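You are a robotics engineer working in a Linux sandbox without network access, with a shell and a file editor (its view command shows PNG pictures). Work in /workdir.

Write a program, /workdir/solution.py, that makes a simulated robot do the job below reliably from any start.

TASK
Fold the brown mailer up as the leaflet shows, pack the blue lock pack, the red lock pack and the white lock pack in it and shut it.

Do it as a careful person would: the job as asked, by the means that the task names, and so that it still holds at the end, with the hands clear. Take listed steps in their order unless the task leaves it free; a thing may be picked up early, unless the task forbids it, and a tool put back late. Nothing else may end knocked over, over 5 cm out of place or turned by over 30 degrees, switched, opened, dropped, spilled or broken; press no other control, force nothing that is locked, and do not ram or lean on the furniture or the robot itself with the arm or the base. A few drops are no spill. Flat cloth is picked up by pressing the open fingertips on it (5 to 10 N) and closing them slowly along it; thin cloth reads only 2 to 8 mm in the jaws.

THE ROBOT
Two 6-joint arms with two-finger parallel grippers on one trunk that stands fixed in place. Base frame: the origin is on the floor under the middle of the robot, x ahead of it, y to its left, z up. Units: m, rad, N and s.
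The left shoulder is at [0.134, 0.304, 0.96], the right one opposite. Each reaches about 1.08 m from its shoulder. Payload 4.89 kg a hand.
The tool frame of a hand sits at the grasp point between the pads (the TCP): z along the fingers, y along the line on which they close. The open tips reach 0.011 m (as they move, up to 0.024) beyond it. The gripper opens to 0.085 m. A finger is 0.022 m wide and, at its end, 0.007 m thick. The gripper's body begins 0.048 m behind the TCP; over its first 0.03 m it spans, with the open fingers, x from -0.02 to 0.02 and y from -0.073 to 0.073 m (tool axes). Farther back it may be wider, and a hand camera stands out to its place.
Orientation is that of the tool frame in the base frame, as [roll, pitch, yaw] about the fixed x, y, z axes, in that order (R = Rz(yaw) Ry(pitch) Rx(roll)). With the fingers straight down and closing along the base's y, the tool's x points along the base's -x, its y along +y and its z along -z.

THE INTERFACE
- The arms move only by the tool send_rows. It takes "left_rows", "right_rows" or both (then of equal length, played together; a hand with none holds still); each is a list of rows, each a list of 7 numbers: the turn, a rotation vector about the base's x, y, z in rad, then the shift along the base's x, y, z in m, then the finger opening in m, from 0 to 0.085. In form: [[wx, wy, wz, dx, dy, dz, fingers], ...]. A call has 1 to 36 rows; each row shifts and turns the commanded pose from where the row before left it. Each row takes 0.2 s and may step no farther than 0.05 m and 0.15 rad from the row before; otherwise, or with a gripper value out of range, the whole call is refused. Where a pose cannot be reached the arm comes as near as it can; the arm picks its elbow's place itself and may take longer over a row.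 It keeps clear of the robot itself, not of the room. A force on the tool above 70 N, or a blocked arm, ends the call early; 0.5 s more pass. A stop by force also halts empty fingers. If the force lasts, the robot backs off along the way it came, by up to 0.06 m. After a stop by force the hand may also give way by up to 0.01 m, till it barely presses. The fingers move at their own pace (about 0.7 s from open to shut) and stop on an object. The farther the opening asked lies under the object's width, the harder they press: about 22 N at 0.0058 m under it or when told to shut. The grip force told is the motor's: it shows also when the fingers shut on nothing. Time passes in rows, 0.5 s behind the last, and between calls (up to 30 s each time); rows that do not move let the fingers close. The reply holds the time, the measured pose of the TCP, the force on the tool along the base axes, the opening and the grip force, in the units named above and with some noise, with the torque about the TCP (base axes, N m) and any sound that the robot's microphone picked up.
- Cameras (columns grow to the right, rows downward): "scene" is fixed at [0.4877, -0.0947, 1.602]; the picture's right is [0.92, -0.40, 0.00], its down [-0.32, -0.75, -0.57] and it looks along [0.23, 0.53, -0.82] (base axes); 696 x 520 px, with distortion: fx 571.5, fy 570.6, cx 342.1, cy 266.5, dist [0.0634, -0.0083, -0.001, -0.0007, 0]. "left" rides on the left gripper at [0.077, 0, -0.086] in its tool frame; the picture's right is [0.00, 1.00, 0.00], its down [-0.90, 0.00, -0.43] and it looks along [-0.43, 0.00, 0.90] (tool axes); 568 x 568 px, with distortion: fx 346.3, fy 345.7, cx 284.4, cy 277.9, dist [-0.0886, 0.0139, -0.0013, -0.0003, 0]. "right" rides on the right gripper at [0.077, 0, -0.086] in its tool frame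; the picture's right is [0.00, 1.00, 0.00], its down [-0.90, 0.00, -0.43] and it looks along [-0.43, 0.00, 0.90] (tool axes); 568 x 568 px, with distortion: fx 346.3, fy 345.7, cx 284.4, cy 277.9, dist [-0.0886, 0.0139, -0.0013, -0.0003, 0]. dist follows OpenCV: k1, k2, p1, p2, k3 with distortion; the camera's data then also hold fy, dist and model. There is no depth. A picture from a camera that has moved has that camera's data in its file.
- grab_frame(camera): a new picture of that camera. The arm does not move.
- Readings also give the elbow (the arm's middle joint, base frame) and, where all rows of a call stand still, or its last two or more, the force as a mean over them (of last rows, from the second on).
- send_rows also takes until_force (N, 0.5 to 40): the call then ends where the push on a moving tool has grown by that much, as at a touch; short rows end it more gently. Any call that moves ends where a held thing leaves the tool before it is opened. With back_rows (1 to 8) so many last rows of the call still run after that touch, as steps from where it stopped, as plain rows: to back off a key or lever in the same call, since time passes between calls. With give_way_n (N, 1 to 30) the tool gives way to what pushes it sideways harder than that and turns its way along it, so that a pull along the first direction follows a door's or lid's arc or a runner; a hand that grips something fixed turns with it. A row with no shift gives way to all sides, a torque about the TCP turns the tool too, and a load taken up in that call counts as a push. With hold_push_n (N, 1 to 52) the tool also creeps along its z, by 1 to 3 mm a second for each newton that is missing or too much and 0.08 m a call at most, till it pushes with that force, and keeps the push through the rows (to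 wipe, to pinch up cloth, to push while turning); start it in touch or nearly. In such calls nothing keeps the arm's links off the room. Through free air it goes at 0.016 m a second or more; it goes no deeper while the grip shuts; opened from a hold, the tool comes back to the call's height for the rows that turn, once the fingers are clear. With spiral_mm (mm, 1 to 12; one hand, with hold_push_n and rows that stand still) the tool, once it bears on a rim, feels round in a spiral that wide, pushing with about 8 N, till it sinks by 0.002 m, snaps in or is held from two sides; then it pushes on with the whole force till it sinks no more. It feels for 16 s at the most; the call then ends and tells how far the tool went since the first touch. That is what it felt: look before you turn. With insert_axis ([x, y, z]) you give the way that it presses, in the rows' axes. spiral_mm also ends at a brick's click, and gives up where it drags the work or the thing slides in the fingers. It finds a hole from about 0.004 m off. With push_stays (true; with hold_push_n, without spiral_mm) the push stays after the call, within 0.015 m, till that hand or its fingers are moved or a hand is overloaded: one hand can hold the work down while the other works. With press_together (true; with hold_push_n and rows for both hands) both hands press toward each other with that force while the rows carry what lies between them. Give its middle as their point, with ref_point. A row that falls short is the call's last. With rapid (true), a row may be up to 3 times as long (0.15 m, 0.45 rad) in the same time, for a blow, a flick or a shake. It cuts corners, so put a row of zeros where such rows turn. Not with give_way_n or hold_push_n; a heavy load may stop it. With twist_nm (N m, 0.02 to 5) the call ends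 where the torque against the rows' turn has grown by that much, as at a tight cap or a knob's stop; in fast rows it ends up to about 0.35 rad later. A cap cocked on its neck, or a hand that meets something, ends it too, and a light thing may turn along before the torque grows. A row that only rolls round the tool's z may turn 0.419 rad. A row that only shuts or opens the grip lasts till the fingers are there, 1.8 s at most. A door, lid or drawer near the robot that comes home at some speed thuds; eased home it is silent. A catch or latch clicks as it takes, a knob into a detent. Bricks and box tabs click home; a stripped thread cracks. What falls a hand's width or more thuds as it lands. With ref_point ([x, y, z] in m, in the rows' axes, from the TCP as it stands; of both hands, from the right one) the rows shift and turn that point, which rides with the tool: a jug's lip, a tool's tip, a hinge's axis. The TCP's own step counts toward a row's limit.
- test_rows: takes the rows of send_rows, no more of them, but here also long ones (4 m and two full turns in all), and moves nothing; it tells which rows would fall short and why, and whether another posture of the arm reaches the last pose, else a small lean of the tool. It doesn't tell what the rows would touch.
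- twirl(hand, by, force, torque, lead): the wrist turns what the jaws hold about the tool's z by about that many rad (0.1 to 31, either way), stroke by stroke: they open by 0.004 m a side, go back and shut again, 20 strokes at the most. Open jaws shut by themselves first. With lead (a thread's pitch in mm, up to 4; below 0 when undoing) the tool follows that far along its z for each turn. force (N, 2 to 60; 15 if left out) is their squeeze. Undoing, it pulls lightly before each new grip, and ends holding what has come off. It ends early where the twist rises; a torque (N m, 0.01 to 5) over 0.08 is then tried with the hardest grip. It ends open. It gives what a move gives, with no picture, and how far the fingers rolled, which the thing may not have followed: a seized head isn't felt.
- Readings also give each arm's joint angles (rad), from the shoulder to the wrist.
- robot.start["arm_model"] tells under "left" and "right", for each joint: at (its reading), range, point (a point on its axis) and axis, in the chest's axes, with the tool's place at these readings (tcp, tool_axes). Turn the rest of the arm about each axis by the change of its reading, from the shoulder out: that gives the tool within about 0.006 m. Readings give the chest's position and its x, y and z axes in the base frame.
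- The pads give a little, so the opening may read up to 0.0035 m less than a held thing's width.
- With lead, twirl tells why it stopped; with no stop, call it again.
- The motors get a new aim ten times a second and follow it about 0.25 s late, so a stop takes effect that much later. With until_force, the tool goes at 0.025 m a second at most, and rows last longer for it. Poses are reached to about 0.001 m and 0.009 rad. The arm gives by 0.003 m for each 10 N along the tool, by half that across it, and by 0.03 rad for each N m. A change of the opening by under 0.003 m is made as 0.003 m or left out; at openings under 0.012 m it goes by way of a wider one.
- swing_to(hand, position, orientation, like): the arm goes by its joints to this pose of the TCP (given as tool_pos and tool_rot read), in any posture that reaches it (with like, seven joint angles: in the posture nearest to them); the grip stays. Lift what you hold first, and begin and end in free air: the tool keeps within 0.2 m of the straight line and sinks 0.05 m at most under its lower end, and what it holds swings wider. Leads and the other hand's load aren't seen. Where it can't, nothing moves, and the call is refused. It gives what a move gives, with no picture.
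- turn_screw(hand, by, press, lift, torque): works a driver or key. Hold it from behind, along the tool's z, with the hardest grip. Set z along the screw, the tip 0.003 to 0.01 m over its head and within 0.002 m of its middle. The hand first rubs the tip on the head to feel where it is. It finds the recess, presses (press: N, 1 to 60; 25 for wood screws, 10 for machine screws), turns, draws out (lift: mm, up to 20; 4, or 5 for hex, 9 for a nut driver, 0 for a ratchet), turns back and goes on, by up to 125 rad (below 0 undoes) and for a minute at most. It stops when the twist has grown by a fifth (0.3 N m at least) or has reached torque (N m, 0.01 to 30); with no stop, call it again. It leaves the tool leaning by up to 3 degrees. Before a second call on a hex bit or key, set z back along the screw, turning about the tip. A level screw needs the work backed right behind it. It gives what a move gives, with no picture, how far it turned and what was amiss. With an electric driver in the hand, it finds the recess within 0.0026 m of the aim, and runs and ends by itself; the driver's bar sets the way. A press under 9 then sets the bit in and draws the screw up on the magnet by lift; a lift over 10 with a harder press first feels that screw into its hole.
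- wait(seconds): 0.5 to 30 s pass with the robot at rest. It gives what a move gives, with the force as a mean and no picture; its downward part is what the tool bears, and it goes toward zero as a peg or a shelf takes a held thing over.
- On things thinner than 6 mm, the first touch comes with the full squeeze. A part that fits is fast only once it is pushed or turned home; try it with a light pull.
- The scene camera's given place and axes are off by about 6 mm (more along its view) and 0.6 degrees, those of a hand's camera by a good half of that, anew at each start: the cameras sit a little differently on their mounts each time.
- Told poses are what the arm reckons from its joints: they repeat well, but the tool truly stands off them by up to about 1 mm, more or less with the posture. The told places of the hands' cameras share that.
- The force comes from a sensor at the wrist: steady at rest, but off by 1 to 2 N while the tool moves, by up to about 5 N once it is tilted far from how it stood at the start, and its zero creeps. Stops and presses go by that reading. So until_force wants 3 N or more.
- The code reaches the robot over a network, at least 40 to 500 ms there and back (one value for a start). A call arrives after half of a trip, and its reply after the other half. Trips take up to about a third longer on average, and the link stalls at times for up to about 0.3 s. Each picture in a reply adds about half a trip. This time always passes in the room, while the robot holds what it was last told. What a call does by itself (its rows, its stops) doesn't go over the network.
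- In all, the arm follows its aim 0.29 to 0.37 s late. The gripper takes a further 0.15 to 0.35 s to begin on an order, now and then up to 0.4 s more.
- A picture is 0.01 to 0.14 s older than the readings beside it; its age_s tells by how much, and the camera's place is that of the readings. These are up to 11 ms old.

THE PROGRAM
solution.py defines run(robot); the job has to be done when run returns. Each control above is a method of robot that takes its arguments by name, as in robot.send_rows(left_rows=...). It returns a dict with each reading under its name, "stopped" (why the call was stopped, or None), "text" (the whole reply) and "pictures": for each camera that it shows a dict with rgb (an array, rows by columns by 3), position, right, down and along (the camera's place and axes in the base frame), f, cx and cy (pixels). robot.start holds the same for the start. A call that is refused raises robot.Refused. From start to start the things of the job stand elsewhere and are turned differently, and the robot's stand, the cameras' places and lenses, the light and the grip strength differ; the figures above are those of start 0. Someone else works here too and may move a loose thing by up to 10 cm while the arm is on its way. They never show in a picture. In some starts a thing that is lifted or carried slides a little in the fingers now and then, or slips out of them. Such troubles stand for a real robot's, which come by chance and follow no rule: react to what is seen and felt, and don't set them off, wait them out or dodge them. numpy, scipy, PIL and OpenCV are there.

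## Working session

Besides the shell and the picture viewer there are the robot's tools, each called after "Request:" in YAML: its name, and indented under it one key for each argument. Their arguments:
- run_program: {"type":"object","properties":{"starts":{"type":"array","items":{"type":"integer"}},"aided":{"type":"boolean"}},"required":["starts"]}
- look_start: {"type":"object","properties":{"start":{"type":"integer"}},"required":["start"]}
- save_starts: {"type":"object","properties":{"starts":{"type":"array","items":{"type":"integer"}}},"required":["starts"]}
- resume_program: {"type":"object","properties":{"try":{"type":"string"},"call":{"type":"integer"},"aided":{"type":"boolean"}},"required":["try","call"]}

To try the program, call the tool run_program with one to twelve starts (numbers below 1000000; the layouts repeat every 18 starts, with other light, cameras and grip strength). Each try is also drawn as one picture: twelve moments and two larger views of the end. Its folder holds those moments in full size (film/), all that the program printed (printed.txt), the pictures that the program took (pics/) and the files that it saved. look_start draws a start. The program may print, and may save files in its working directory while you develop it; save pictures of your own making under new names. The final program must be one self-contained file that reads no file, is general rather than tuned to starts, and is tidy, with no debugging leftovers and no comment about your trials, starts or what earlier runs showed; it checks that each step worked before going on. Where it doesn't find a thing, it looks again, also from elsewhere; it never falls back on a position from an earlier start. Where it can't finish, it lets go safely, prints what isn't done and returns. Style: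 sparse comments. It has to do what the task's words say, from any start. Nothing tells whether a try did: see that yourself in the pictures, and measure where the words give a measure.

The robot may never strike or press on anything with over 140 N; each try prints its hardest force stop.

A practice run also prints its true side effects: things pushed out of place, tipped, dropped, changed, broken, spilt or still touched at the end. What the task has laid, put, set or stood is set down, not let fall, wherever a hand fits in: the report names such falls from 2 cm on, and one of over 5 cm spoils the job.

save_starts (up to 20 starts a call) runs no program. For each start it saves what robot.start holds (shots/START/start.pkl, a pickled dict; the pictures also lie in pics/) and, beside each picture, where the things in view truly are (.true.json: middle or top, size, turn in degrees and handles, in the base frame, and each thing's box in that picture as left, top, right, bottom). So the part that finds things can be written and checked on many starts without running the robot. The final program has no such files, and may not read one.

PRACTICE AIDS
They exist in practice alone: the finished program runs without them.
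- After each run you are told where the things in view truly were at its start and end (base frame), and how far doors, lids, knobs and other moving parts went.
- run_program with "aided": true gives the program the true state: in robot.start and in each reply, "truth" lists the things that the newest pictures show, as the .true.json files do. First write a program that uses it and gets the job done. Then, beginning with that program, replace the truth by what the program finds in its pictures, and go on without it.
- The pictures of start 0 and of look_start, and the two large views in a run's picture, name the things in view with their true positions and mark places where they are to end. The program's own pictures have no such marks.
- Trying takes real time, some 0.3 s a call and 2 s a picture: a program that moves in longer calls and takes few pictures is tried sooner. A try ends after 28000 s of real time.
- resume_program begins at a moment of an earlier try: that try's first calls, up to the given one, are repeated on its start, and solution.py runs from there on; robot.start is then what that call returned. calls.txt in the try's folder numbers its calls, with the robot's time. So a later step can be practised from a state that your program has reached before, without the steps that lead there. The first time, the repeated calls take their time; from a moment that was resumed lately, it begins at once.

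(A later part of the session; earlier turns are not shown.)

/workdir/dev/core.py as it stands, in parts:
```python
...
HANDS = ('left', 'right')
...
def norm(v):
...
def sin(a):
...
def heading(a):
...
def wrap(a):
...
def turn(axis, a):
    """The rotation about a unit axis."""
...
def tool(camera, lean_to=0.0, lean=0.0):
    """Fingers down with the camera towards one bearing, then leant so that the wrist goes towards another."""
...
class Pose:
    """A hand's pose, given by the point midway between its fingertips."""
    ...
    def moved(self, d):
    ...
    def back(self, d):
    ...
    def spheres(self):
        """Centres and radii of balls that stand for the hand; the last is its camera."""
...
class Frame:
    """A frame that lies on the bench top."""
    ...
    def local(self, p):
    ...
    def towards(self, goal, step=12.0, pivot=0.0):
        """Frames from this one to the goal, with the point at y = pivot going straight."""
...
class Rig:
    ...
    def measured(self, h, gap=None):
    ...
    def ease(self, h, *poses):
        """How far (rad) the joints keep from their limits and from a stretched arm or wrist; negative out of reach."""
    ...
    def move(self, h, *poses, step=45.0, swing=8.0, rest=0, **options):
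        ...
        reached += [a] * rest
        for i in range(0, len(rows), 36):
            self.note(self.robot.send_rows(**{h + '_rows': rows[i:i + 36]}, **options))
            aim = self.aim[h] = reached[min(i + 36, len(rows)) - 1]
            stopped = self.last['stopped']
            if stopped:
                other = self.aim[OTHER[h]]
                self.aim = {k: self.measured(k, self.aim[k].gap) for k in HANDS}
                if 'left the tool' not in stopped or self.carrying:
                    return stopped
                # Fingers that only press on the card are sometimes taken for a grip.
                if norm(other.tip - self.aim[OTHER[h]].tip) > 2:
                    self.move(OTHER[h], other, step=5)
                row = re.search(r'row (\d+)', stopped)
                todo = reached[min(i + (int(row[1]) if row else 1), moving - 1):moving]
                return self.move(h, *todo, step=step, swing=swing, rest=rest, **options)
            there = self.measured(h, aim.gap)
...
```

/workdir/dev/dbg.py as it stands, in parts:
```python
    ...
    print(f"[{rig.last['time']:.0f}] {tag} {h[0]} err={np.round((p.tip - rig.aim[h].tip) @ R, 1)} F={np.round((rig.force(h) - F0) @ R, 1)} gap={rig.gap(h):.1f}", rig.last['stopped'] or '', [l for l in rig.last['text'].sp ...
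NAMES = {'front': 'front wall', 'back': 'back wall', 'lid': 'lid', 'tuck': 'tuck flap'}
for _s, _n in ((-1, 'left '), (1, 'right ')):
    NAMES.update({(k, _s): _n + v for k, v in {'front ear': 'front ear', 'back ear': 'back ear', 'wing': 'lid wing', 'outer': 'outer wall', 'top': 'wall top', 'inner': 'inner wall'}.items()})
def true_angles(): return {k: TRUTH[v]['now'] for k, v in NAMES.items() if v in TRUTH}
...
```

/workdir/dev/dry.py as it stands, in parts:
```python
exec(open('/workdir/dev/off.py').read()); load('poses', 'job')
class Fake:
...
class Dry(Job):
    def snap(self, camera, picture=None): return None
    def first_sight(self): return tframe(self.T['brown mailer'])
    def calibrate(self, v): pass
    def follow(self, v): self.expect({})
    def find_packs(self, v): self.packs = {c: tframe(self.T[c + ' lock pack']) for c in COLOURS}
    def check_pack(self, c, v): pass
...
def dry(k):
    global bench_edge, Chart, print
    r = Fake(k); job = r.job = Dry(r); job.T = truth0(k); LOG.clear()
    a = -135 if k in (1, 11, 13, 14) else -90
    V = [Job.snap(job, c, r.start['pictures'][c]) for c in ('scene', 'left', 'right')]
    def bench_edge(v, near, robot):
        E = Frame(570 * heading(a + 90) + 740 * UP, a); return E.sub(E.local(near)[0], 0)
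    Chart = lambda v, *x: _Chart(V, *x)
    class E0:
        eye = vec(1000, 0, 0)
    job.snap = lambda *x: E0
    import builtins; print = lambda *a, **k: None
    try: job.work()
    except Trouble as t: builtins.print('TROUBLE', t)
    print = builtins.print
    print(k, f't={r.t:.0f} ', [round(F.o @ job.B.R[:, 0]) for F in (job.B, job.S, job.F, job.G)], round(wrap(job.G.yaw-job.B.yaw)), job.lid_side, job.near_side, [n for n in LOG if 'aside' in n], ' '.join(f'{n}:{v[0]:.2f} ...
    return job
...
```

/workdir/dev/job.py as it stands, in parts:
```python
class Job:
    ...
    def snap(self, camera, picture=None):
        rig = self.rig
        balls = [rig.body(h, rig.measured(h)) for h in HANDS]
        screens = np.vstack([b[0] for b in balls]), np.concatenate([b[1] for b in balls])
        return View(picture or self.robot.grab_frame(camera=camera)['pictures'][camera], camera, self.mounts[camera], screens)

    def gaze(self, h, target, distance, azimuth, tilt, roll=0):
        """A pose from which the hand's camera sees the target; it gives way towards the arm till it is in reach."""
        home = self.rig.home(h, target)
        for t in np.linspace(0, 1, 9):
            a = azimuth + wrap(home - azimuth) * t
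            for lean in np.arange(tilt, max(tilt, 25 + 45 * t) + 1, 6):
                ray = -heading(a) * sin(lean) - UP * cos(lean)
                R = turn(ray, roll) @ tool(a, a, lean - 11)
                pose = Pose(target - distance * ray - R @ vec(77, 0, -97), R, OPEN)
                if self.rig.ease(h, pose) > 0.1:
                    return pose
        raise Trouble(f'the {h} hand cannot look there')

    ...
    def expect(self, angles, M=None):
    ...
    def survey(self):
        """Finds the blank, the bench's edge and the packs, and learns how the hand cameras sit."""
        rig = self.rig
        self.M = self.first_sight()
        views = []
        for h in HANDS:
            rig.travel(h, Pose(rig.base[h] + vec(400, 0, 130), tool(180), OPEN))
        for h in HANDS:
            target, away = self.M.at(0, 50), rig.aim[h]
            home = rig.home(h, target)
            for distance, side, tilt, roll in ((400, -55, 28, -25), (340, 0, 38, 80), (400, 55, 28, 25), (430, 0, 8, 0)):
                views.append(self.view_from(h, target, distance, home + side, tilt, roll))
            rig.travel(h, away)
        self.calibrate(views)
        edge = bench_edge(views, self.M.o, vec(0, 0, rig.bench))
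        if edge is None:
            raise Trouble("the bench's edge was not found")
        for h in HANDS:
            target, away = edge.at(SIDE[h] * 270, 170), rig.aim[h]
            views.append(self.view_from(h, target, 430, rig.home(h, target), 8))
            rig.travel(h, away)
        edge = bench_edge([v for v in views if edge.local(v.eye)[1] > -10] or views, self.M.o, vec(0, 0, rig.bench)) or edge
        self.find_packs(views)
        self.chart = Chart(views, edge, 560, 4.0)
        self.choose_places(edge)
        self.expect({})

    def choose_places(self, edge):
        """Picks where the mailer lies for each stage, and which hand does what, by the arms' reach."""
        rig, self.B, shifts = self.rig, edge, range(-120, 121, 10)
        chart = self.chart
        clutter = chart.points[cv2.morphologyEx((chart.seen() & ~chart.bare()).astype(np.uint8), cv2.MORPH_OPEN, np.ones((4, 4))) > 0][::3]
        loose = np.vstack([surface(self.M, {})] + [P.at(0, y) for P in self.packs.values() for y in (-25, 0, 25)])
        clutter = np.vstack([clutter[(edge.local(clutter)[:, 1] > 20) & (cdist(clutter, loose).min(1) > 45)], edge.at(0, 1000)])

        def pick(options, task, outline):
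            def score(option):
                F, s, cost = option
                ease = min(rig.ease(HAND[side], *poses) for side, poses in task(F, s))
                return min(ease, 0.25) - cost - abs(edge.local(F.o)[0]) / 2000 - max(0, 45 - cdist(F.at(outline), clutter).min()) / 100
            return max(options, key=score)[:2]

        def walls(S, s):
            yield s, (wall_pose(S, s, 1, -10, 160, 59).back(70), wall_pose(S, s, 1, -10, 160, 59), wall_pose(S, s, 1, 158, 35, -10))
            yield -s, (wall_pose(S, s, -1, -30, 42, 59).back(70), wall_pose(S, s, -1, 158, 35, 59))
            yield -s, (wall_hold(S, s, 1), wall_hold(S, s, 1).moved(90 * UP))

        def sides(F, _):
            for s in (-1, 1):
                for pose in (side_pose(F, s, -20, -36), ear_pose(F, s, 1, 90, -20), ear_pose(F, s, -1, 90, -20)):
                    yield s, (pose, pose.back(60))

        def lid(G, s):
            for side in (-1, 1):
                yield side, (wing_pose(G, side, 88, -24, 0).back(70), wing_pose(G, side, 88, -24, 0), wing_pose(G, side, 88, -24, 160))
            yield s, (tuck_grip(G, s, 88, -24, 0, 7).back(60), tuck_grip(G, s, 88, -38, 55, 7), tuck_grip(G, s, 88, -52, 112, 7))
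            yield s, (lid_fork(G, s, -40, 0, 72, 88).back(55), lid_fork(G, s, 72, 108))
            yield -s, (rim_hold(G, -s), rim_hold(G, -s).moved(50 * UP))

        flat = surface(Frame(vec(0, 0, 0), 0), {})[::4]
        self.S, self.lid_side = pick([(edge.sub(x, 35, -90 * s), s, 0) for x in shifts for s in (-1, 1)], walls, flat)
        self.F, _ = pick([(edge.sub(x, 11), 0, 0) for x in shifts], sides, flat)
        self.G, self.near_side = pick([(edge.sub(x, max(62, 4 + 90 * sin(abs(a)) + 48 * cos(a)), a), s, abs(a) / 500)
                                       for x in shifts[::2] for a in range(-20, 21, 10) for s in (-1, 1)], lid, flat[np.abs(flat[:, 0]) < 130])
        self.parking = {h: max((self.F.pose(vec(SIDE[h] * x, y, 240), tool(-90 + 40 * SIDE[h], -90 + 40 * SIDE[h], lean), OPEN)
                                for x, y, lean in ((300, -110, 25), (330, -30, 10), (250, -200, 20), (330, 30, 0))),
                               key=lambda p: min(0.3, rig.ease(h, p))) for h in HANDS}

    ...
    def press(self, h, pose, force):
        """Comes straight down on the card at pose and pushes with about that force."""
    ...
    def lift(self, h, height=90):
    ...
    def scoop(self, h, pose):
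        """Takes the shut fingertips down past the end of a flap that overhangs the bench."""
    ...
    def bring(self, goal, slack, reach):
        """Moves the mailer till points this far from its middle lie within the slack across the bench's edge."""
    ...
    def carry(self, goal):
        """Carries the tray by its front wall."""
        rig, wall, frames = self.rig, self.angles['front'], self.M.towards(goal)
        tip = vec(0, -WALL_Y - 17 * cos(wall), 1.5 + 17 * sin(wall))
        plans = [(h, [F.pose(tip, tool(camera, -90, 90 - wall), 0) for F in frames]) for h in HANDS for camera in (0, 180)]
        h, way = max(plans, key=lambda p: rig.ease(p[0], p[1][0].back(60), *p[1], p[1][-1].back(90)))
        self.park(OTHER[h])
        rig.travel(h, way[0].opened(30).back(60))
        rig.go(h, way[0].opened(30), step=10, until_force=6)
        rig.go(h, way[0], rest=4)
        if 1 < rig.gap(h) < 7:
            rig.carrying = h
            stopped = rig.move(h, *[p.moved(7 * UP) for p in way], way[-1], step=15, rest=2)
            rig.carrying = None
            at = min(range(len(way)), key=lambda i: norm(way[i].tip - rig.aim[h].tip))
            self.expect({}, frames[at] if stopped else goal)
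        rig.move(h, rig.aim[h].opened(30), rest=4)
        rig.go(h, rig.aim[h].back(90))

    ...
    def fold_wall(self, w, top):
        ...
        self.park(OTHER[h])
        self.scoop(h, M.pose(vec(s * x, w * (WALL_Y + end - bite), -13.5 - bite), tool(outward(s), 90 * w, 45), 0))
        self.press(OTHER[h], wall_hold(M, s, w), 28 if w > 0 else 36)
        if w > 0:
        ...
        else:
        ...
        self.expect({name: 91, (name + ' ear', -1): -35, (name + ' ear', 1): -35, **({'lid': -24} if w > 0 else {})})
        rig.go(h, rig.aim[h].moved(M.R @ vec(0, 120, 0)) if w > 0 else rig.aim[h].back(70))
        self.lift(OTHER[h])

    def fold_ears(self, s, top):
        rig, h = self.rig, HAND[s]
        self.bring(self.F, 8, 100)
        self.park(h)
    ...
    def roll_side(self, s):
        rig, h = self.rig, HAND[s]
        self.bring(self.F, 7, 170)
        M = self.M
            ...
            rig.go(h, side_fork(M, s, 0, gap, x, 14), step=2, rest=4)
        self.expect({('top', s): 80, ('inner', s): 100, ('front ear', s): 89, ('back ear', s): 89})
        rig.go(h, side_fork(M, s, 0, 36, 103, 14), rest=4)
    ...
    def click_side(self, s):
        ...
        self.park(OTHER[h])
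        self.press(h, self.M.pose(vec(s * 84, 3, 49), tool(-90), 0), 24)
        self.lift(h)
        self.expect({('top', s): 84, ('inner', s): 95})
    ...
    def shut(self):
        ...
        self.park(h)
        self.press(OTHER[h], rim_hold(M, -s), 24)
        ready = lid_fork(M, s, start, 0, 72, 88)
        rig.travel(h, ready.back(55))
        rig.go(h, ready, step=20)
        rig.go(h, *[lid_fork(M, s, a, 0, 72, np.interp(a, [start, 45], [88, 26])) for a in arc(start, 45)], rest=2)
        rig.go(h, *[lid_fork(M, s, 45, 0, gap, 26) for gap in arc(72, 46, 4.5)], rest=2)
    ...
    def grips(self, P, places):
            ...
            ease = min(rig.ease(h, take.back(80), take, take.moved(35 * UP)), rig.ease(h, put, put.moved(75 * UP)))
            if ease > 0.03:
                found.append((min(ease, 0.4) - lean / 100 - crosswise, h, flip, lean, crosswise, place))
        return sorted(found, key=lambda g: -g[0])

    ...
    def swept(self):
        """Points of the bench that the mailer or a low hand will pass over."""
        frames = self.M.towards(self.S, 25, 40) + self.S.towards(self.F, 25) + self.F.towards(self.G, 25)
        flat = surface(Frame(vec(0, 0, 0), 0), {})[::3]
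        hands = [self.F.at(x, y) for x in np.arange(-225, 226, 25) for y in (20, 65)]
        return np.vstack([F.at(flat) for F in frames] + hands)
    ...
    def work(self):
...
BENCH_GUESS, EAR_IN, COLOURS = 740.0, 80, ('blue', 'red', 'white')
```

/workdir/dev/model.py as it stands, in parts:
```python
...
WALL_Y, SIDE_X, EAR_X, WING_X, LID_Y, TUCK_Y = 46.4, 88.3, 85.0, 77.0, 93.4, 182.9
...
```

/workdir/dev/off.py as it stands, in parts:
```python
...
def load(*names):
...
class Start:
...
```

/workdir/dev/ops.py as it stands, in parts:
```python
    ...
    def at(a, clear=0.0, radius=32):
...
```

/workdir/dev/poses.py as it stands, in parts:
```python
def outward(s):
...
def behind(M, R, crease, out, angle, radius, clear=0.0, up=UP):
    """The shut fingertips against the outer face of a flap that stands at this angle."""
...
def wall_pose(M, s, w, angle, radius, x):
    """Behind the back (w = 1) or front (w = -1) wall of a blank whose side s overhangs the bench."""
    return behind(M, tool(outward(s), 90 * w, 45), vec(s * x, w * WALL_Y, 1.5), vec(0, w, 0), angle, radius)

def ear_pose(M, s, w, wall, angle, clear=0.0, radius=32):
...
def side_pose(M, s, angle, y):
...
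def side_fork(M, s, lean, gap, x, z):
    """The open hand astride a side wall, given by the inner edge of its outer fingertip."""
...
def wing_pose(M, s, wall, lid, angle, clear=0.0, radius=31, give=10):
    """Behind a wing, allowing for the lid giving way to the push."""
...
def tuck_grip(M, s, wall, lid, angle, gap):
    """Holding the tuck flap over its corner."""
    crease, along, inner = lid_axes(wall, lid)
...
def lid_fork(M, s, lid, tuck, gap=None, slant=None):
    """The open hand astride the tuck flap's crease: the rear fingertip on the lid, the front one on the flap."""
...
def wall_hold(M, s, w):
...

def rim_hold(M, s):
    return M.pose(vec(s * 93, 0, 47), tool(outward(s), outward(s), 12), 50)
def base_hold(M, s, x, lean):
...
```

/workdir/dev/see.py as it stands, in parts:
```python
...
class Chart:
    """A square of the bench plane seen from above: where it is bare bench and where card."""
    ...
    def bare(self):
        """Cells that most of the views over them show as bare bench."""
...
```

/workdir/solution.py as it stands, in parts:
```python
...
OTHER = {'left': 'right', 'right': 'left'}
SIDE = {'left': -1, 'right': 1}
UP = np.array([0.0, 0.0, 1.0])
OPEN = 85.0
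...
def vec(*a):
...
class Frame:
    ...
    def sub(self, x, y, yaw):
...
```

```bash
cd /workdir/dev; python3 - <<'E'
s=open('poses.py').read()
s=s.replace("""    return behind(M, tool(outward(s), 90 * w, 45), vec(s * x, w * WALL_Y, 1.5), vec(0, w, 0), angle, radius)""",
"""    R = turn(UP, -s * 20 * (w > 0)) @ tool(outward(s), 90 * w, 45)
    return behind(M, R, vec(s * x, w * WALL_Y, 1.5), vec(0, w, 0), angle, radius)""")
open('poses.py','w').write(s)
s=open('job.py').read()
s=s.replace("wall_pose(S, s, 1, -10, 160, 59), wall_pose(S, s, 1, 158, 35, -10))","wall_pose(S, s, 1, 98, 135, 10), wall_pose(S, s, 1, 101, 35, -10))")
s=s.replace("""            yield -s, (wall_hold(S, s, 1), wall_hold(S, s, 1).moved(90 * UP))
""","""            for w in (-1, 1):
                yield -s * w, (wall_hold(S, s, w), wall_hold(S, s, w).moved(90 * UP))
""")
s=s.replace("""        def sides(F, _):
            for s in (-1, 1):
                for pose in (side_pose(F, s, -20, -36), ear_pose(F, s, 1, 90, -20), ear_pose(F, s, -1, 90, -20)):
                    yield s, (pose, pose.back(60))
""","""        def sides(F, s):
            for pose in (side_pose(F, s, -20, -36), side_fork(F, s, 45, 40, 126, 44), ear_pose(F, s, 1, 90, -20), ear_pose(F, s, -1, 90, -20)):
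                yield s, (pose, pose.back(60))
""")
s=s.replace("self.F, _ = pick([(edge.sub(x, 11), 0, 0) for x in shifts], sides, flat)","self.F = {s: pick([(edge.sub(x, 11), s, 0) for x in shifts], sides, flat)[0] for s in (-1, 1)}")
s=s.replace("min(ease, 0.25) - cost","min(ease, 0.3) - cost")
s=s.replace("self.bring(self.F, 8, 100)","self.bring(self.F[s], 8, 100)").replace("self.bring(self.F, 7, 170)","self.bring(self.F[s], 7, 170)")
s=s.replace("self.F.pose(vec(SIDE[h] * x, y, 240)","self.F[SIDE[h]].pose(vec(SIDE[h] * x, y, 240)")
s=s.replace("""        frames = self.M.towards(self.S, 25, 40) + self.S.towards(self.F, 25) + self.F.towards(self.G, 25)
""","""        stops = self.M, self.S, self.F[-1], self.F[1], self.G
        frames = [F for a, b in zip(stops, stops[1:]) for F in a.towards(b, 25, 40 * (a is self.M))]
""")
s=s.replace("hands = [self.F.at(x, y) for x in np.arange(-225, 226, 25) for y in (20, 65)]","hands = [F.at(s * x, y) for s, F in self.F.items() for x in range(0, 226, 25) for y in (20, 65)]")
s=s.replace("(lid_fork(G, s, -40, 0, 72, 88).back(55),","(lid_fork(G, s, -38, 0, 72, 100).back(55),")
s=s.replace("ready = lid_fork(M, s, start, 0, 72, 88)","ready = lid_fork(M, s, start, 0, 72, 62 - start)").replace("np.interp(a, [start, 45], [88, 26])","np.interp(a, [start, 45], [62 - start, 26])")
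s=s.replace("self.scoop(h, M.pose(vec(s * x, w * (WALL_Y + end - bite), -13.5 - bite), tool(outward(s), 90 * w, 45), 0))","self.scoop(h, Pose(M.at(s * x, w * (WALL_Y + end - bite), -13.5 - bite), wall_pose(M, s, w, 0, 0, 0).R, 0))")
s=s.replace("        self.press(OTHER[h], rim_hold(M, -s), 24)","        self.press(OTHER[h], rim_hold(M, -s), 24)")
open('job.py','w').write(s)
s=open('dry.py').read()
s=s.replace("(job.B, job.S, job.F, job.G)","(job.B, job.S, job.F[-1], job.F[1], job.G)")
open('dry.py','w').write(s)
E
time python3 dry.py 1 13 11 14 0 6
```

```text
1 t=716  [-425, -425, -315, -445, -365] 10 -1 1 ['move_asidere'] fold_wall1:-0.08l[0.1, 1.5, 0.1, 1.3, 0.8, -0.4]/34 fold_wing-1:0.02l[0.3, 1.4, 0.2, 1.6, 0.6, 0.5]/48 shut:0.29/-4
13 t=702  [-402, -402, -302, -442, -362] 10 -1 1 ['move_asidere'] fold_wing-1:0.04l[0.3, 1.4, 0.2, 1.7, 0.6, 0.5]/48 shut:0.30/-4
11 t=715  [-356, -366, -286, -446, -356] 10 -1 1 ['move_asidebl', 'move_asidere'] fold_wing-1:0.08/48 shut:0.31/-4
14 t=727  [-413, -413, -303, -443, -373] 10 -1 1 ['move_asidebl', 'move_asidere'] fold_wall1:0.08/34 fold_wing-1:-0.05l[0.3, 1.5, 0.1, 1.6, 0.6, 0.5]/48 shut:0.28/-4
0 t=651  [-376, -376, -376, -376, -376] 0 -1 -1 [] survey:0.11/-20 fold_ears-1:0.08/19 roll_side-1:0.08/6 shut:0.45/-4
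6 t=643  [356, 356, 356, 356, 356] 0 1 1 [] survey:0.18/-6 shut:0.46/-4
real	0m11.299s
user	0m11.773s
sys	0m0.528s
```

```bash
cd /workdir/dev; python3 - <<'E'
s=open('job.py').read()
s=s.replace("(wall_pose(S, s, 1, -10, 160, 59).back(70), wall_pose(S, s, 1, 98, 135, 10), wall_pose(S, s, 1, 101, 35, -10))","(wall_pose(S, s, 1, -10, 160, 59).back(70), *(wall_pose(S, s, 1, *key) for key in ((-10, 160, 59), (70, 148, 50), (98, 135, 10), (101, 35, -10))))")
s=s.replace("(wing_pose(G, side, 88, -24, 0).back(70), wing_pose(G, side, 88, -24, 0), wing_pose(G, side, 88, -24, 160))","(wing_pose(G, side, 88, -30, 0, 8, 27, 0).back(70), wing_pose(G, side, 88, -30, 0, 8, 27, 0), wing_pose(G, side, 88, -30, 160))")
open('job.py','w').write(s)
E
time python3 dry.py $(seq 0 17)
```

```text
0 t=651  [-376, -376, -376, -376, -376] 0 -1 -1 [] survey:0.11/-20 fold_ears-1:0.08/19 roll_side-1:0.08/6 shut:0.45/-4
1 t=720  [-425, -425, -315, -445, -385] 20 -1 1 ['move_asidere'] fold_wall1:-0.08l[0.1, 1.5, 0.1, 1.3, 0.8, -0.4]/34 shut:0.14/-4
2 t=671  [-323, -323, -323, -323, -323] 0 -1 -1 ['move_asidewh'] survey:0.44/4 packbl:0.64/112/back14 shut:0.47/-4
3 t=666  [-381, -381, -381, -381, -381] 0 -1 -1 ['move_asidebl'] survey:0.23/-24 fold_ears-1:-0.01r[0.9, 1.3, 0.2, 1.7, 1.7, 0.9]/19 roll_side-1:-0.01r[0.9, 1.3, 0.2, 1.7, 1.7, 0.9]/6 fold_tuck11:0.02r[0.9, 1.4, 0.2, 1.9, 1.9, 0.8]/22 fold_wing-1:0.02r[0.9, 1.4, 0.2, 1.9, 1.9, 0.8]/53 shut:0.44/-4
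4 t=657  [-363, -363, -363, -363, -363] 0 -1 -1 [] shut:0.46/-4
5 t=668  [-390, -390, -390, -390, -390] 0 -1 -1 ['move_asidebl'] survey:0.13/-11 fold_ears-1:-1.00r([22.0, 23.0, 78.0], [-90.0, -90.0, 12.0])/19 roll_side-1:-1.00r([22.0, 23.0, 78.0], [-90.0, -90.0, 12.0])/6 fold_tuck11:-1.00r([14.0, 74.0, 78.0], [-90.0, -90.0, 27.0])/22 fold_wing-1:-1.00r([14.0, 74.0, 78.0], [-90.0, -90.0, 27.0])/53 shut:0.38/-4
6 t=643  [356, 356, 356, 356, 356] 0 1 1 [] survey:0.18/-6 shut:0.46/-4
7 t=651  [-392, -392, -392, -392, -392] 0 -1 -1 [] survey:0.15/-22 look:0.08/37 fold_ears-1:-1.00r([22.0, 23.0, 78.0], [-90.0, -90.0, 12.0])/19 click_side1:0.09/111 roll_side-1:-1.00r([22.0, 23.0, 78.0], [-90.0, -90.0, 12.0])/6 fold_tuck11:-1.00r([14.0, 74.0, 78.0], [-90.0, -90.0, 27.0])/22 fold_wing-1:-1.00r([14.0, 74.0, 78.0], [-90.0, -90.0, 27.0])/53 packbl:0.61/112/back8 shut:0.37/-4
8 t=646  [-365, -365, -365, -365, -365] 0 -1 -1 [] survey:0.14/-32 shut:0.46/-4
9 t=668  [-362, -362, -362, -362, -362] 0 -1 -1 ['move_asidewh'] survey:0.16/-1 shut:0.46/-4
10 t=650  [-336, -336, -336, -336, -336] 0 -1 -1 [] survey:0.10/-14 packwh:0.43/112/back-11 shut:0.46/-4
11 t=717  [-356, -366, -286, -446, -356] 20 -1 1 ['move_asidebl', 'move_asidere'] shut:0.37/-4
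12 t=669  [-315, -315, -315, -315, -315] 0 -1 -1 ['move_asidere'] shut:0.47/-4
13 t=703  [-402, -402, -302, -442, -382] 20 -1 1 ['move_asidere'] shut:0.17/-4
14 t=728  [-413, -413, -303, -443, -393] 20 -1 1 ['move_asidebl', 'move_asidere'] fold_wall1:0.08/34 shut:0.04r[-0.0, 1.1, 0.2, 0.9, 1.4, -1.2]/-4
15 t=651  [-405, -405, -405, -405, -405] 0 -1 -1 [] survey:0.13/-21 look:-1.00r([29.0, 20.0, 110.0], [-84.0, -77.0, 13.0])/36 fold_ears-1:-1.00r([22.0, 23.0, 78.0], [-90.0, -90.0, 12.0])/19 roll_side1:0.05r[0.8, 1.4, 0.2, 1.6, 1.6, 0.8]/6 click_side1:-1.00r([84.0, 14.0, 139.0], [-90.0, -51.0, 0.0])/111 roll_side-1:-1.00r([22.0, 23.0, 78.0], [-90.0, -90.0, 12.0])/6 fold_tuck11:-1.00r([22.0, 71.0, 97.0], [-83.0, -84.0, 26.0])/22 fold_wing-1:-1.00r([22.0, 71.0, 97.0], [-83.0, -84.0, 26.0])/53 shut:0.28/-4
16 t=664  [356, 356, 356, 356, 356] 0 1 1 ['move_asidewh'] survey:0.36/-2 shut:0.46/-4
17 t=671  [-409, -299, -369, -369, -369] 0 -1 -1 ['move_asidere'] survey:0.29/-40 shut:0.45/-4
real	0m29.941s
user	0m31.474s
sys	0m1.027s
```

```bash
cd /workdir/dev; python3 - <<'E'
s=open('job.py').read()
s=s.replace("""                yield s, (pose, pose.back(60))
""","""                yield s, (pose, pose.back(60))
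            yield -s, (base_hold(F, -s, 22, 12), base_hold(F, -s, 22, 12).moved(90 * UP))
            yield s, (wall_top(F, s), wall_top(F, s).moved(50 * UP))
""")
s=s.replace("""wing_pose(G, side, 88, -30, 160))
""","""wing_pose(G, side, 88, -30, 160))
                yield side, (base_hold(G, side, 14, 27), base_hold(G, side, 14, 27).moved(90 * UP))
""")
s=s.replace("self.press(h, self.M.pose(vec(s * 84, 3, 49), tool(-90), 0), 24)\n        self.lift(h)","self.press(h, wall_top(self.M, s), 24)\n        self.lift(h, 50)")
s=s.replace("Pose(rig.base[h] + vec(400, 0, 130), tool(180), OPEN)","Pose(rig.base[h] + vec(330, -240 * SIDE[h], 130), tool(180 - 35 * SIDE[h]), OPEN)")
s=s.replace("if self.rig.ease(h, pose) > 0.1:\n                    return pose","if self.rig.ease(h, pose) > 0.15:\n                    return pose")
open('job.py','w').write(s)
s=open('poses.py').read()
s=s.replace("def rim_hold(M, s):","""def wall_top(M, s):
    return M.pose(vec(s * 84, 3, 49), tool(-90), 0)


def rim_hold(M, s):""")
open('poses.py','w').write(s)
E
cat > /tmp/c.py <<'E'
exec(open('/workdir/dev/off.py').read()); load('poses','job')
r=Start(1); job=Job(r); rig=job.rig
E=Frame(570*heading(-45)+740*UP,-135)
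for x in range(-440,-290,20):
  o=[]
  for s in (-1,1):
    S=E.sub(x,35,-90*s)
    o.append(' '.join(f'{rig.ease(HAND[t],p):5.2f}' for t,p in [(s,wall_pose(S, s, 1, -10, 160, 59).back(70))]+[(s,wall_pose(S, s, 1, *key)) for key in ((-10, 160, 59), (70, 148, 50), (98, 135, 10), (101, 35, -10))]+[(-s,wall_pose(S, s, -1, -30, 42, 59).back(70)),(-s,wall_pose(S, s, -1, 158, 35, 59)),(-s,wall_hold(S,s,1).moved(90*UP)),(s,wall_hold(S,s,-1).moved(90*UP))]))
  print(x,' | '.join(o))
E
python3 /tmp/c.py; time python3 dry.py 0 1 3 5 7 14 15 17 6
```

```text
-440  0.32  0.44  0.66  0.63  0.55  0.49  0.80  0.95  0.29 |  0.16  0.34  0.53  0.76  0.76  0.08  0.57 -1.00  0.44
-420  0.43  0.52  0.71  0.68  0.60  0.44  0.75  0.90  0.32 |  0.10  0.30  0.48  0.71  0.71  0.22  0.62 -1.00  0.46
-400  0.52  0.60  0.72  0.70  0.65  0.38  0.69  0.85  0.35 |  0.05  0.25  0.42  0.65  0.65  0.32  0.66 -0.00  0.47
-380  0.59  0.66  0.71  0.69  0.69  0.33  0.64  0.79  0.37 | -0.00  0.20  0.37  0.60  0.60  0.40  0.70  0.10  0.49
-360  0.66  0.72  0.71  0.69  0.69  0.28  0.58  0.74  0.39 | -0.06  0.15  0.32  0.55  0.55  0.47  0.74  0.17  0.51
-340  0.73  0.73  0.70  0.69  0.69  0.23  0.53  0.69  0.40 | -0.12  0.11  0.27  0.49  0.50  0.53  0.77  0.23  0.53
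-320  0.74  0.72  0.70  0.69  0.69  0.18  0.48  0.64  0.41 | -0.18  0.06  0.21  0.44  0.45  0.58  0.76  0.28  0.56
-300  0.73  0.72  0.70  0.69  0.69  0.13  0.43  0.60  0.41 | -1.00  0.01  0.16  0.39  0.40  0.63  0.75  0.31  0.58
0 t=705  [-376, -376, -346, -376, -356] 0 -1 -1 [] shut:0.46/-4
1 t=731  [-425, -425, -315, -445, -385] 20 -1 1 ['move_asidere'] fold_wall1:-0.08l[0.1, 1.5, 0.1, 1.3, 0.8, -0.4]/34 shut:0.14/-4
3 t=719  [-381, -381, -351, -381, -341] 0 -1 -1 ['move_asidebl'] shut:0.46/-4
5 t=721  [-390, -390, -350, -380, -350] 0 -1 -1 ['move_asidebl'] shut:0.46/-4
7 t=705  [-392, -392, -352, -382, -352] 0 -1 -1 [] packbl:0.61/108/back8 shut:0.46/-4
14 t=740  [-413, -413, -303, -443, -393] 20 -1 1 ['move_asidebl', 'move_asidere'] fold_wall1:0.08/34 shut:0.04r[-0.0, 1.1, 0.2, 0.9, 1.4, -1.2]/-4
15 t=659  [-405, -405, -355, -375, -345] 0 -1 -1 [] shut:0.46/-4
17 t=681  [-409, -299, -359, -369, -369] 10 -1 -1 ['move_asidere'] shut:0.32/-4
6 t=652  [356, 356, 356, 346, 356] 0 1 1 [] shut:0.46/-4
real	0m15.961s
user	0m16.845s
sys	0m0.532s
```

```bash
cd /workdir/dev; python3 - <<'E'
s=open('job.py').read()
s=s.replace("rig.go(h, rig.aim[h].moved(M.R @ vec(0, 120, 0)) if w > 0 else rig.aim[h].back(70))","rig.go(h, rig.aim[h].moved(M.R @ vec(s * 40, 120, 0)) if w > 0 else rig.aim[h].back(70))")
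s=s.replace("self.F = {s: pick([(edge.sub(x, 11), s, 0) for x in shifts], sides, flat)[0] for s in (-1, 1)}",
"""F = pick([(edge.sub(x, 11), None, 0) for x in shifts], lambda F, _: (*sides(F, -1), *sides(F, 1)), flat)[0]
        self.F = {s: pick([(F, s, -0.12)] + [(edge.sub(x, 11), s, 0) for x in shifts], sides, flat)[0] for s in (-1, 1)}""")
s=s.replace("for a in range(-20, 21, 10) for s","for a in range(-20, 21, 5) for s")
open('job.py','w').write(s)
E
time python3 dry.py $(seq 0 17)
```

```text
0 t=661  [-376, -376, -346, -346, -356] 0 -1 -1 [] shut:0.46/-4
1 t=731  [-425, -425, -335, -445, -385] 20 -1 1 ['move_asidere'] shut:0.14/-4
2 t=681  [-323, -323, -323, -323, -323] 0 -1 -1 ['move_asidewh'] packbl:0.64/112/back14 shut:0.47/-4
3 t=677  [-381, -381, -351, -351, -361] 5 -1 -1 ['move_asidebl'] shut:0.46/-4
4 t=666  [-363, -363, -353, -353, -363] 5 -1 -1 [] shut:0.46/-4
5 t=695  [-390, -390, -350, -350, -350] 0 -1 -1 ['move_asidebl', 'move_asidere'] shut:0.46/-4
6 t=654  [356, 356, 346, 346, 356] 0 1 1 [] shut:0.46/-4
7 t=661  [-392, -392, -352, -352, -352] 0 -1 -1 [] packbl:0.61/112/back8 shut:0.46/-4
8 t=677  [-365, -365, -355, -355, -345] 0 -1 -1 ['move_asidere'] shut:0.46/-4
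9 t=679  [-362, -362, -352, -352, -362] 5 -1 -1 ['move_asidewh'] shut:0.45/-4
10 t=661  [-336, -336, -336, -336, -336] 0 -1 -1 [] packwh:0.43/112/back-11 shut:0.46/-4
11 t=729  [-356, -366, -286, -446, -356] 20 -1 1 ['move_asidebl', 'move_asidere'] shut:0.37/-4
12 t=680  [-315, -315, -315, -315, -315] 0 -1 -1 ['move_asidere'] shut:0.47/-4
13 t=715  [-402, -402, -302, -442, -382] 20 -1 1 ['move_asidere'] shut:0.17/-4
14 t=740  [-413, -413, -303, -443, -393] 20 -1 1 ['move_asidebl', 'move_asidere'] shut:0.04r[-0.0, 1.1, 0.2, 0.9, 1.4, -1.2]/-4
15 t=661  [-405, -405, -355, -355, -345] 0 -1 -1 [] shut:0.46/-4
16 t=674  [356, 356, 346, 346, 356] 0 1 1 ['move_asidewh'] shut:0.46/-4
17 t=684  [-409, -299, -359, -359, -369] 10 -1 -1 ['move_asidere'] shut:0.32/-4
real	0m39.020s
user	0m40.427s
sys	0m1.153s
```

```bash
cd /workdir/dev; python3 - <<'E'
s=open('job.py').read()
s=s.replace("""        self.chart = Chart(views, edge, 560, 4.0)
        self.choose_places(edge)
""","""        chart = Chart(views, edge, 560, 4.0)
        room = cv2.distanceTransform(chart.bare().astype(np.uint8), cv2.DIST_L2, 5) * chart.cell
        self.spots = chart.points[::3, ::3][room[::3, ::3] > 48]
        self.choose_places(edge, chart)
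""")
s=s.replace("def choose_places(self, edge):","def choose_places(self, edge, chart):").replace("        chart = self.chart\n        clutter","        clutter")
s=s.replace("""        chart = self.chart
        room = cv2.distanceTransform(chart.bare().astype(np.uint8), cv2.DIST_L2, 5) * chart.cell
        others = [P.o for c, P in self.packs.items() if c != colour]
        spots = chart.points[::3, ::3][room[::3, ::3] > 48]
""","""        spots, others = self.spots, [P.o for c, P in self.packs.items() if c != colour]
""")
s=s.replace("""            if ease > 0.03:
                found.append((min(ease, 0.4) - lean / 100 - crosswise,""","""            if ease > 0.03:
                deep = max(0, self.B.local(take.back(80).spheres()[0])[:, 1].max() - 330)
                found.append((min(ease, 0.4) - lean / 100 - deep / 200 - crosswise,""")
open('job.py','w').write(s)
E
cat > aid.py <<'E'


# ---- development harness (never part of the final program) ----
import pickle, base64, traceback
NAMES = {'front': 'front wall', 'back': 'back wall', 'lid': 'lid', 'tuck': 'tuck flap'}
for _s, _n in ((-1, 'left '), (1, 'right ')):
    NAMES.update({(k, _s): _n + v for k, v in {'front ear': 'front ear', 'back ear': 'back ear', 'wing': 'lid wing', 'outer': 'outer wall', 'top': 'wall top', 'inner': 'inner wall'}.items()})
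def short(k): return k[:2] if isinstance(k, str) else 'LR'[k[1] > 0] + ''.join(w[0] for w in k[0].split())
def show(a): return ' '.join(f'{short(k)}={a[k]:.0f}' for k in NAMES if k in a and abs(a[k]) > 2)
def tframe(t): return Frame(vec(1000 * t['centre'][0], 1000 * t['centre'][1], 740), t['yaw'])
class Spy:
    def __init__(self, robot, calls=0):
        self.robot, self.start, self.Refused, self.calls, self.truth, self.fresh = robot, robot.start, robot.Refused, calls, {}, {}
        self.take(robot.start)
    def take(self, rep):
        tr = rep.get('truth')
        if isinstance(tr, dict): tr = tr.get('things', tr)
        self.newest = {t['name'].replace('brown mailer ', ''): t for t in tr or []}
        self.truth.update(self.newest); self.fresh.update(self.newest)
    def __getattr__(self, name):
        def call(**k):
            rep = getattr(self.robot, name)(**k); self.calls += 1
            if name == 'grab_frame': self.take(rep)
            else:
                odd = [l for l in rep['text'].split('\n') if l.startswith('heard')]
                if odd or (rep['stopped'] and 'left the tool' not in rep['stopped']): print(f"   [{self.calls}]", (rep['stopped'] or '')[:70], *odd)
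            return rep
        return call
def plain(v):
    if isinstance(v, Frame): return ('F', v.o.tolist(), v.yaw)
    if isinstance(v, Pose): return ('P', v.tip.tolist(), v.R.tolist(), v.gap)
    if isinstance(v, np.ndarray): return ('A', np.round(v, 3).tolist())
    if isinstance(v, dict): return {k: plain(x) for k, x in v.items()}
    return v
def fancy(v):
    if isinstance(v, tuple) and v and v[0] == 'F': return Frame(v[1], v[2])
    if isinstance(v, tuple) and v and v[0] == 'P': return Pose(v[1], np.array(v[2]), v[3])
    if isinstance(v, tuple) and v and v[0] == 'A': return np.array(v[1])
    if isinstance(v, dict): return {k: fancy(x) for k, x in v.items()}
    return v
class Logged(Job):
    count, label = 0, ''
    def snap(self, camera, picture=None):
        v = Job.snap(self, camera, picture); v.truth = self.robot.newest
        v.raw = {h: plain(self.rig.measured(h)) for h in HANDS}
        return v
    def state(self):
        d = {k: v for k, v in vars(self).items() if k not in ('rig', 'robot')}
        d['aim'], d['bench'], d['calls'] = self.rig.aim, self.rig.bench, self.robot.calls
        return plain(d)
    def restore(self, d):
        d = fancy(d); self.rig.aim, self.rig.bench, self.robot.calls = d.pop('aim'), d.pop('bench'), d.pop('calls')
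        vars(self).update(d); self.expect({})
    def record(self, kind, views, **more):
        self.count += 1
        pickle.dump(dict(kind=kind, label=self.label, state=self.state(), truth=dict(self.robot.fresh), base=self.rig.base, **more,
                         views=[(v.camera, v.picture, v.raw, v.truth) for v in views]), open(f'rec{self.count:03d}.pkl', 'wb'))
    def true_state(self):
        T = self.robot.fresh
        return (tframe(T['brown mailer']) if 'brown mailer' in T else None), {k: T[v]['now'] for k, v in NAMES.items() if v in T}
    def keep(self):
        pickle.dump(self.state(), open(f'state{self.robot.calls:04d}.pkl', 'wb'))
def tagged(cls, name):
    f = getattr(cls, name)
    def g(self, *a):
        self.label = name + ''.join(f' {x}' for x in a if isinstance(x, (int, str)))
        return f(self, *a)
    setattr(cls, name, g)
for _n in 'drag carry fold_wall fold_ears roll_side click_side fold_wing fold_tuck shut move_pack'.split(): tagged(Logged, _n)
class Aided(Logged):
    def first_sight(self): return tframe(self.robot.truth['brown mailer'])
    def calibrate(self, views):
        self.record('calibrate', views); self.M = tframe(self.robot.truth['brown mailer'])
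    def follow(self, views):
        self.robot.fresh = {}
        for v in views: self.robot.fresh.update(v.truth)
        views = views + [self.snap('scene')]
        self.record('follow', views)
        M, a = self.true_state()
        d = self.M.local(M.o)
        print(f"[{self.robot.calls} t={self.rig.last['time']:.0f} r{self.count}] {self.label}: B{np.round(self.B.local(M.o)[:2])} {wrap(M.yaw - self.B.yaw):.0f} off({d[0]:.0f},{d[1]:.0f},{wrap(M.yaw - self.M.yaw):.0f}) tilt={self.robot.fresh['brown mailer']['tilt']}", show({k: v for k, v in a.items() if abs(v - self.shown.get(k, 0)) > 1.5}))
        self.shown = {**self.shown, **{k: v for k, v in a.items() if abs(v - self.shown.get(k, 0)) > 1.5}}
        for c in COLOURS:
            t = self.robot.fresh.get(c + ' lock pack')
            if t and c in self.packs and (norm((tframe(t).o - self.packs[c].o)[:2]) > 2 or abs(sin(t['yaw'] - self.packs[c].yaw)) > .05):
                print('   pack', c, np.round(self.packs[c].local(1000 * np.array(t['centre']))), round(wrap(t['yaw'] - self.packs[c].yaw)), t['tilt']); self.packs[c] = Frame(vec(*tframe(t).o[:2], self.packs[c].o[2]), t['yaw'])
        self.expect(a, M); self.keep()
    shown = {}
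    def find_packs(self, views):
        self.record('packs', views); self.packs = {c: tframe(self.robot.truth[c + ' lock pack']) for c in COLOURS}
    def check_pack(self, c, view):
        self.record('pack', [view], colour=c)
        if c + ' lock pack' in view.truth: self.packs[c] = tframe(view.truth[c + ' lock pack'])
    def choose_places(self, edge, chart):
        Job.choose_places(self, edge, chart)
        print('edge', round(edge.o @ edge.R[:, 1], 1), round(edge.yaw, 2), [round(F.o @ edge.R[:, 0]) for F in (edge, self.S, self.F[-1], self.F[1], self.G)], round(wrap(self.G.yaw - edge.yaw)), self.lid_side, self.near_side)
E
cat > r_aided.py <<'E'
def run(robot):
    job = Aided(Spy(robot))
    try: job.work()
    except Trouble: traceback.print_exc(); print(job.label, job.robot.calls)
E
./mk.sh core.py model.py see.py poses.py job.py aid.py r_aided.py; python3 dry.py 10 7; df -h /workdir | tail -1
```

```text
10 t=661  [-336, -336, -336, -336, -336] 0 -1 -1 [] packwh:0.43/112/back-11 shut:0.46/-4
7 t=661  [-392, -392, -352, -352, -352] 0 -1 -1 [] packbl:0.61/112/back8 shut:0.46/-4
/dev/vda        252G  1.9G   80G   3% /
```

Request:
run_program:
  starts: [0]
  aided: true

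```text
start 0: the program ran to its end; ended at 904 s after 445 calls; force stops 0; side effects: white lock pack is still touched; picture: runs/029_start0/film.png
truly, at the start (base frame, m): brown mailer middle [0.656, 0.376, 0.741], turned -103.0 degrees; blue lock pack middle [0.774, 0.618, 0.751], turned -153.0 degrees; brown mailer inside top [0.66, 0.376, 0.743], turned -103.0 degrees; red lock pack middle [0.704, 0.088, 0.751], turned 175.0 degrees; white lock pack middle [0.865, 0.224, 0.751], turned -52.0 degrees; brown mailer left front ear middle [0.612, 0.493, 0.741], turned to -0.0 degrees (shut 90.0, open 0.0); brown mailer left wall top middle [0.686, 0.512, 0.741], turned to -0.0 degrees (shut 90.0, open 0.0); brown mailer left inner wall middle [0.692, 0.537, 0.741], turned to 0.0 degrees (shut 90.0, open 0.0); brown mailer left outer wall middle [0.68, 0.486, 0.741], turned to -0.0 degrees (shut 90.0, open 0.0); brown mailer front wall middle [0.588, 0.392, 0.741], turned to 0.0 degrees (shut 90.0, open 0.0); brown mailer left back ear middle [0.745, 0.464, 0.741], turned to 0.0 degrees (shut 90.0, open 0.0); brown mailer right front ear middle [0.566, 0.289, 0.741], turned to -0.0 degrees (shut 90.0, open 0.0); brown mailer back wall middle [0.724, 0.361, 0.741], turned to -0.0 degrees (shut 90.0, open 0.0); black rotor middle [0.667, -0.035, 0.749], turned -78.0 degrees; brown mailer right inner wall middle [0.62, 0.215, 0.741], turned to 0.0 degrees (shut 90.0, open 0.0); brown mailer right outer wall middle [0.632, 0.267, 0.741], turned to -0.0 degrees (shut 90.0, open 0.0)
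truly, at the end (base frame, m): brown mailer middle [0.639, 0.323, 0.741], turned -88.0 degrees; blue lock pack middle [0.617, 0.44, 0.757], turned -85.0 degrees; brown mailer inside top [0.643, 0.323, 0.743], turned -88.0 degrees; red lock pack middle [0.644, 0.278, 0.754], turned -88.0 degrees; white lock pack middle [0.642, 0.326, 0.754], turned -89.0 degrees; brown mailer front wall middle [0.593, 0.321, 0.765], turned to 89.5 degrees (shut 90.0, open 0.0); brown mailer left front ear middle [0.609, 0.407, 0.764], turned to 89.3 degrees (shut 90.0, open 0.0); brown mailer right inner wall middle [0.642, 0.241, 0.765], turned to 85.6 degrees (shut 90.0, open 0.0); brown mailer back wall middle [0.686, 0.324, 0.765], turned to 89.4 degrees (shut 90.0, open 0.0); brown mailer left inner wall middle [0.637, 0.404, 0.765], turned to 84.6 degrees (shut 90.0, open 0.0); brown mailer right wall top middle [0.642, 0.237, 0.788], turned to 93.5 degrees (shut 90.0, open 0.0); brown mailer left wall top middle [0.636, 0.408, 0.788], turned to 94.5 degrees (shut 90.0, open 0.0); brown mailer right outer wall middle [0.643, 0.234, 0.765], turned to 89.4 degrees (shut 90.0, open 0.0); brown mailer left outer wall middle [0.636, 0.411, 0.765], turned to 89.4 degrees (shut 90.0, open 0.0); brown mailer lid middle [0.691, 0.324, 0.833], turned to -5.1 degrees (shut 90.0, open 0.0); brown mailer right back ear middle [0.669, 0.238, 0.764], turned to 89.3 degrees (shut 90.0, open 0.0)
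truly, parts that move: brown mailer left front ear turns from 90 (shut) to 0 (open) degrees: -0 at the start, -27.9 to 156.8 on the way, 89.3 at the end; brown mailer left wall top turns from 90 (shut) to 0 (open) degrees: -0 at the start, -0 to 99.5 on the way, 94.5 at the end; brown mailer left inner wall turns from 90 (shut) to 0 (open) degrees: 0 at the start, 0 to 109.6 on the way, 84.6 at the end; brown mailer left outer wall turns from 90 (shut) to 0 (open) degrees: -0 at the start, -0.1 to 90.6 on the way, 89.4 at the end; brown mailer front wall turns from 90 (shut) to 0 (open) degrees: 0 at the start, 0 to 146.1 on the way, 89.5 at the end; brown mailer left back ear turns from 90 (shut) to 0 (open) degrees: 0 at the start, -59.7 to 158.1 on the way, 89.3 at the end; brown mailer right front ear turns from 90 (shut) to 0 (open) degrees: -0 at the start, -27.9 to 162.1 on the way, 89.3 at the end; brown mailer back wall turns from 90 (shut) to 0 (open) degrees: -0 at the start, -0 to 154.9 on the way, 89.4 at the end
r16] carry: B[20. 58.] 5 off(-0,-4,-0) tilt=0 
[340 t=696 r17] carry: B[11. 59.] 9 off(-9,2,4) tilt=0 li=2 Rw=7
[365 t=754 r18] fold_tuck 115: B[ 9. 60.] 7 off(-2,1,-2) tilt=0 
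[385 t=796 r19] fold_wing -1 162: B[ 9. 61.] 6 off(0,1,-1) tilt=0 li=-6 Lw=97
   [396] stopped in row 3 (left hand): the force on the tool changed by as much
put stopped in row 3 (left hand): the force on the tool changed by as much as was asked; the commanded pose now lies on the row's line, as far along as the tool got [-2.6 -0.4 45.6] 33.8
[404 t=826 r21] move_pack blue True: B[53. 64.] 2 off(44,-2,-4) tilt=0 fr=90
   pack blue [-29. -14.  14.] -1 90
   [415] stopped in row 9 (left hand): the force on the tool changed by as much
put stopped in row 9 (left hand): the force on the tool changed by as much as was asked; the commanded pose now lies on the row's line, as far along as the tool got [-0.4 -0.4  3. ] 33.8
[423 t=861 r23] move_pack white True: B[53. 64.] 2 off(0,0,0) tilt=0 
   [434] stopped in row 9 (left hand): the force on the tool changed by as much
put stopped in row 9 (left hand): the force on the tool changed by as much as was asked; the commanded pose now lies on the row's line, as far along as the tool got [0.9 1.  7.8] 33.8
[442 t=893 r25] move_pack red True: B[53. 64.] 2 off(0,0,0) tilt=0 
   pack white [-3.  0. 11.] -1 0
   [445] stopped in row 6 (left hand): the force on the tool changed by as much
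Traceback (most recent call last):
  File "solution.py", line 1124, in run
    try: job.work()
         ~~~~~~~~^^
  File "solution.py", line 1022, in work
    self.shut(); self.look()
    ~~~~~~~~~^^
  File "solution.py", line 1092, in g
    return f(self, *a)
  File "solution.py", line 889, in shut
    self.bring(self.G, 10, 90)
    ~~~~~~~~~~^^^^^^^^^^^^^^^^
  File "solution.py", line 726, in bring
    (self.carry if self.angles.get('front', 0) > 60 else self.drag)(goal)
    ~~~~~~~~~~~~~~~~~~~~~~~~~~~~~~~~~~~~~~~~~~~~~~~~~~~~~~~~~~~~~~~^^^^^^
  File "solution.py", line 1092, in g
    return f(self, *a)
  File "solution.py", line 762, in carry
    rig.go(h, way[0].opened(30), step=10, until_force=6)
    ~~~~~~^^^^^^^^^^^^^^^^^^^^^^^^^^^^^^^^^^^^^^^^^^^^^^
  File "solution.py", line 235, in go
    raise Trouble(f'the {h} hand was stopped: {stopped}')
<run_path>.Trouble: the left hand was stopped: stopped in row 6 (left hand): the force on the tool changed by as much as was asked; the commanded pose now lies on the row's line, as far along as the tool got
carry 445
```

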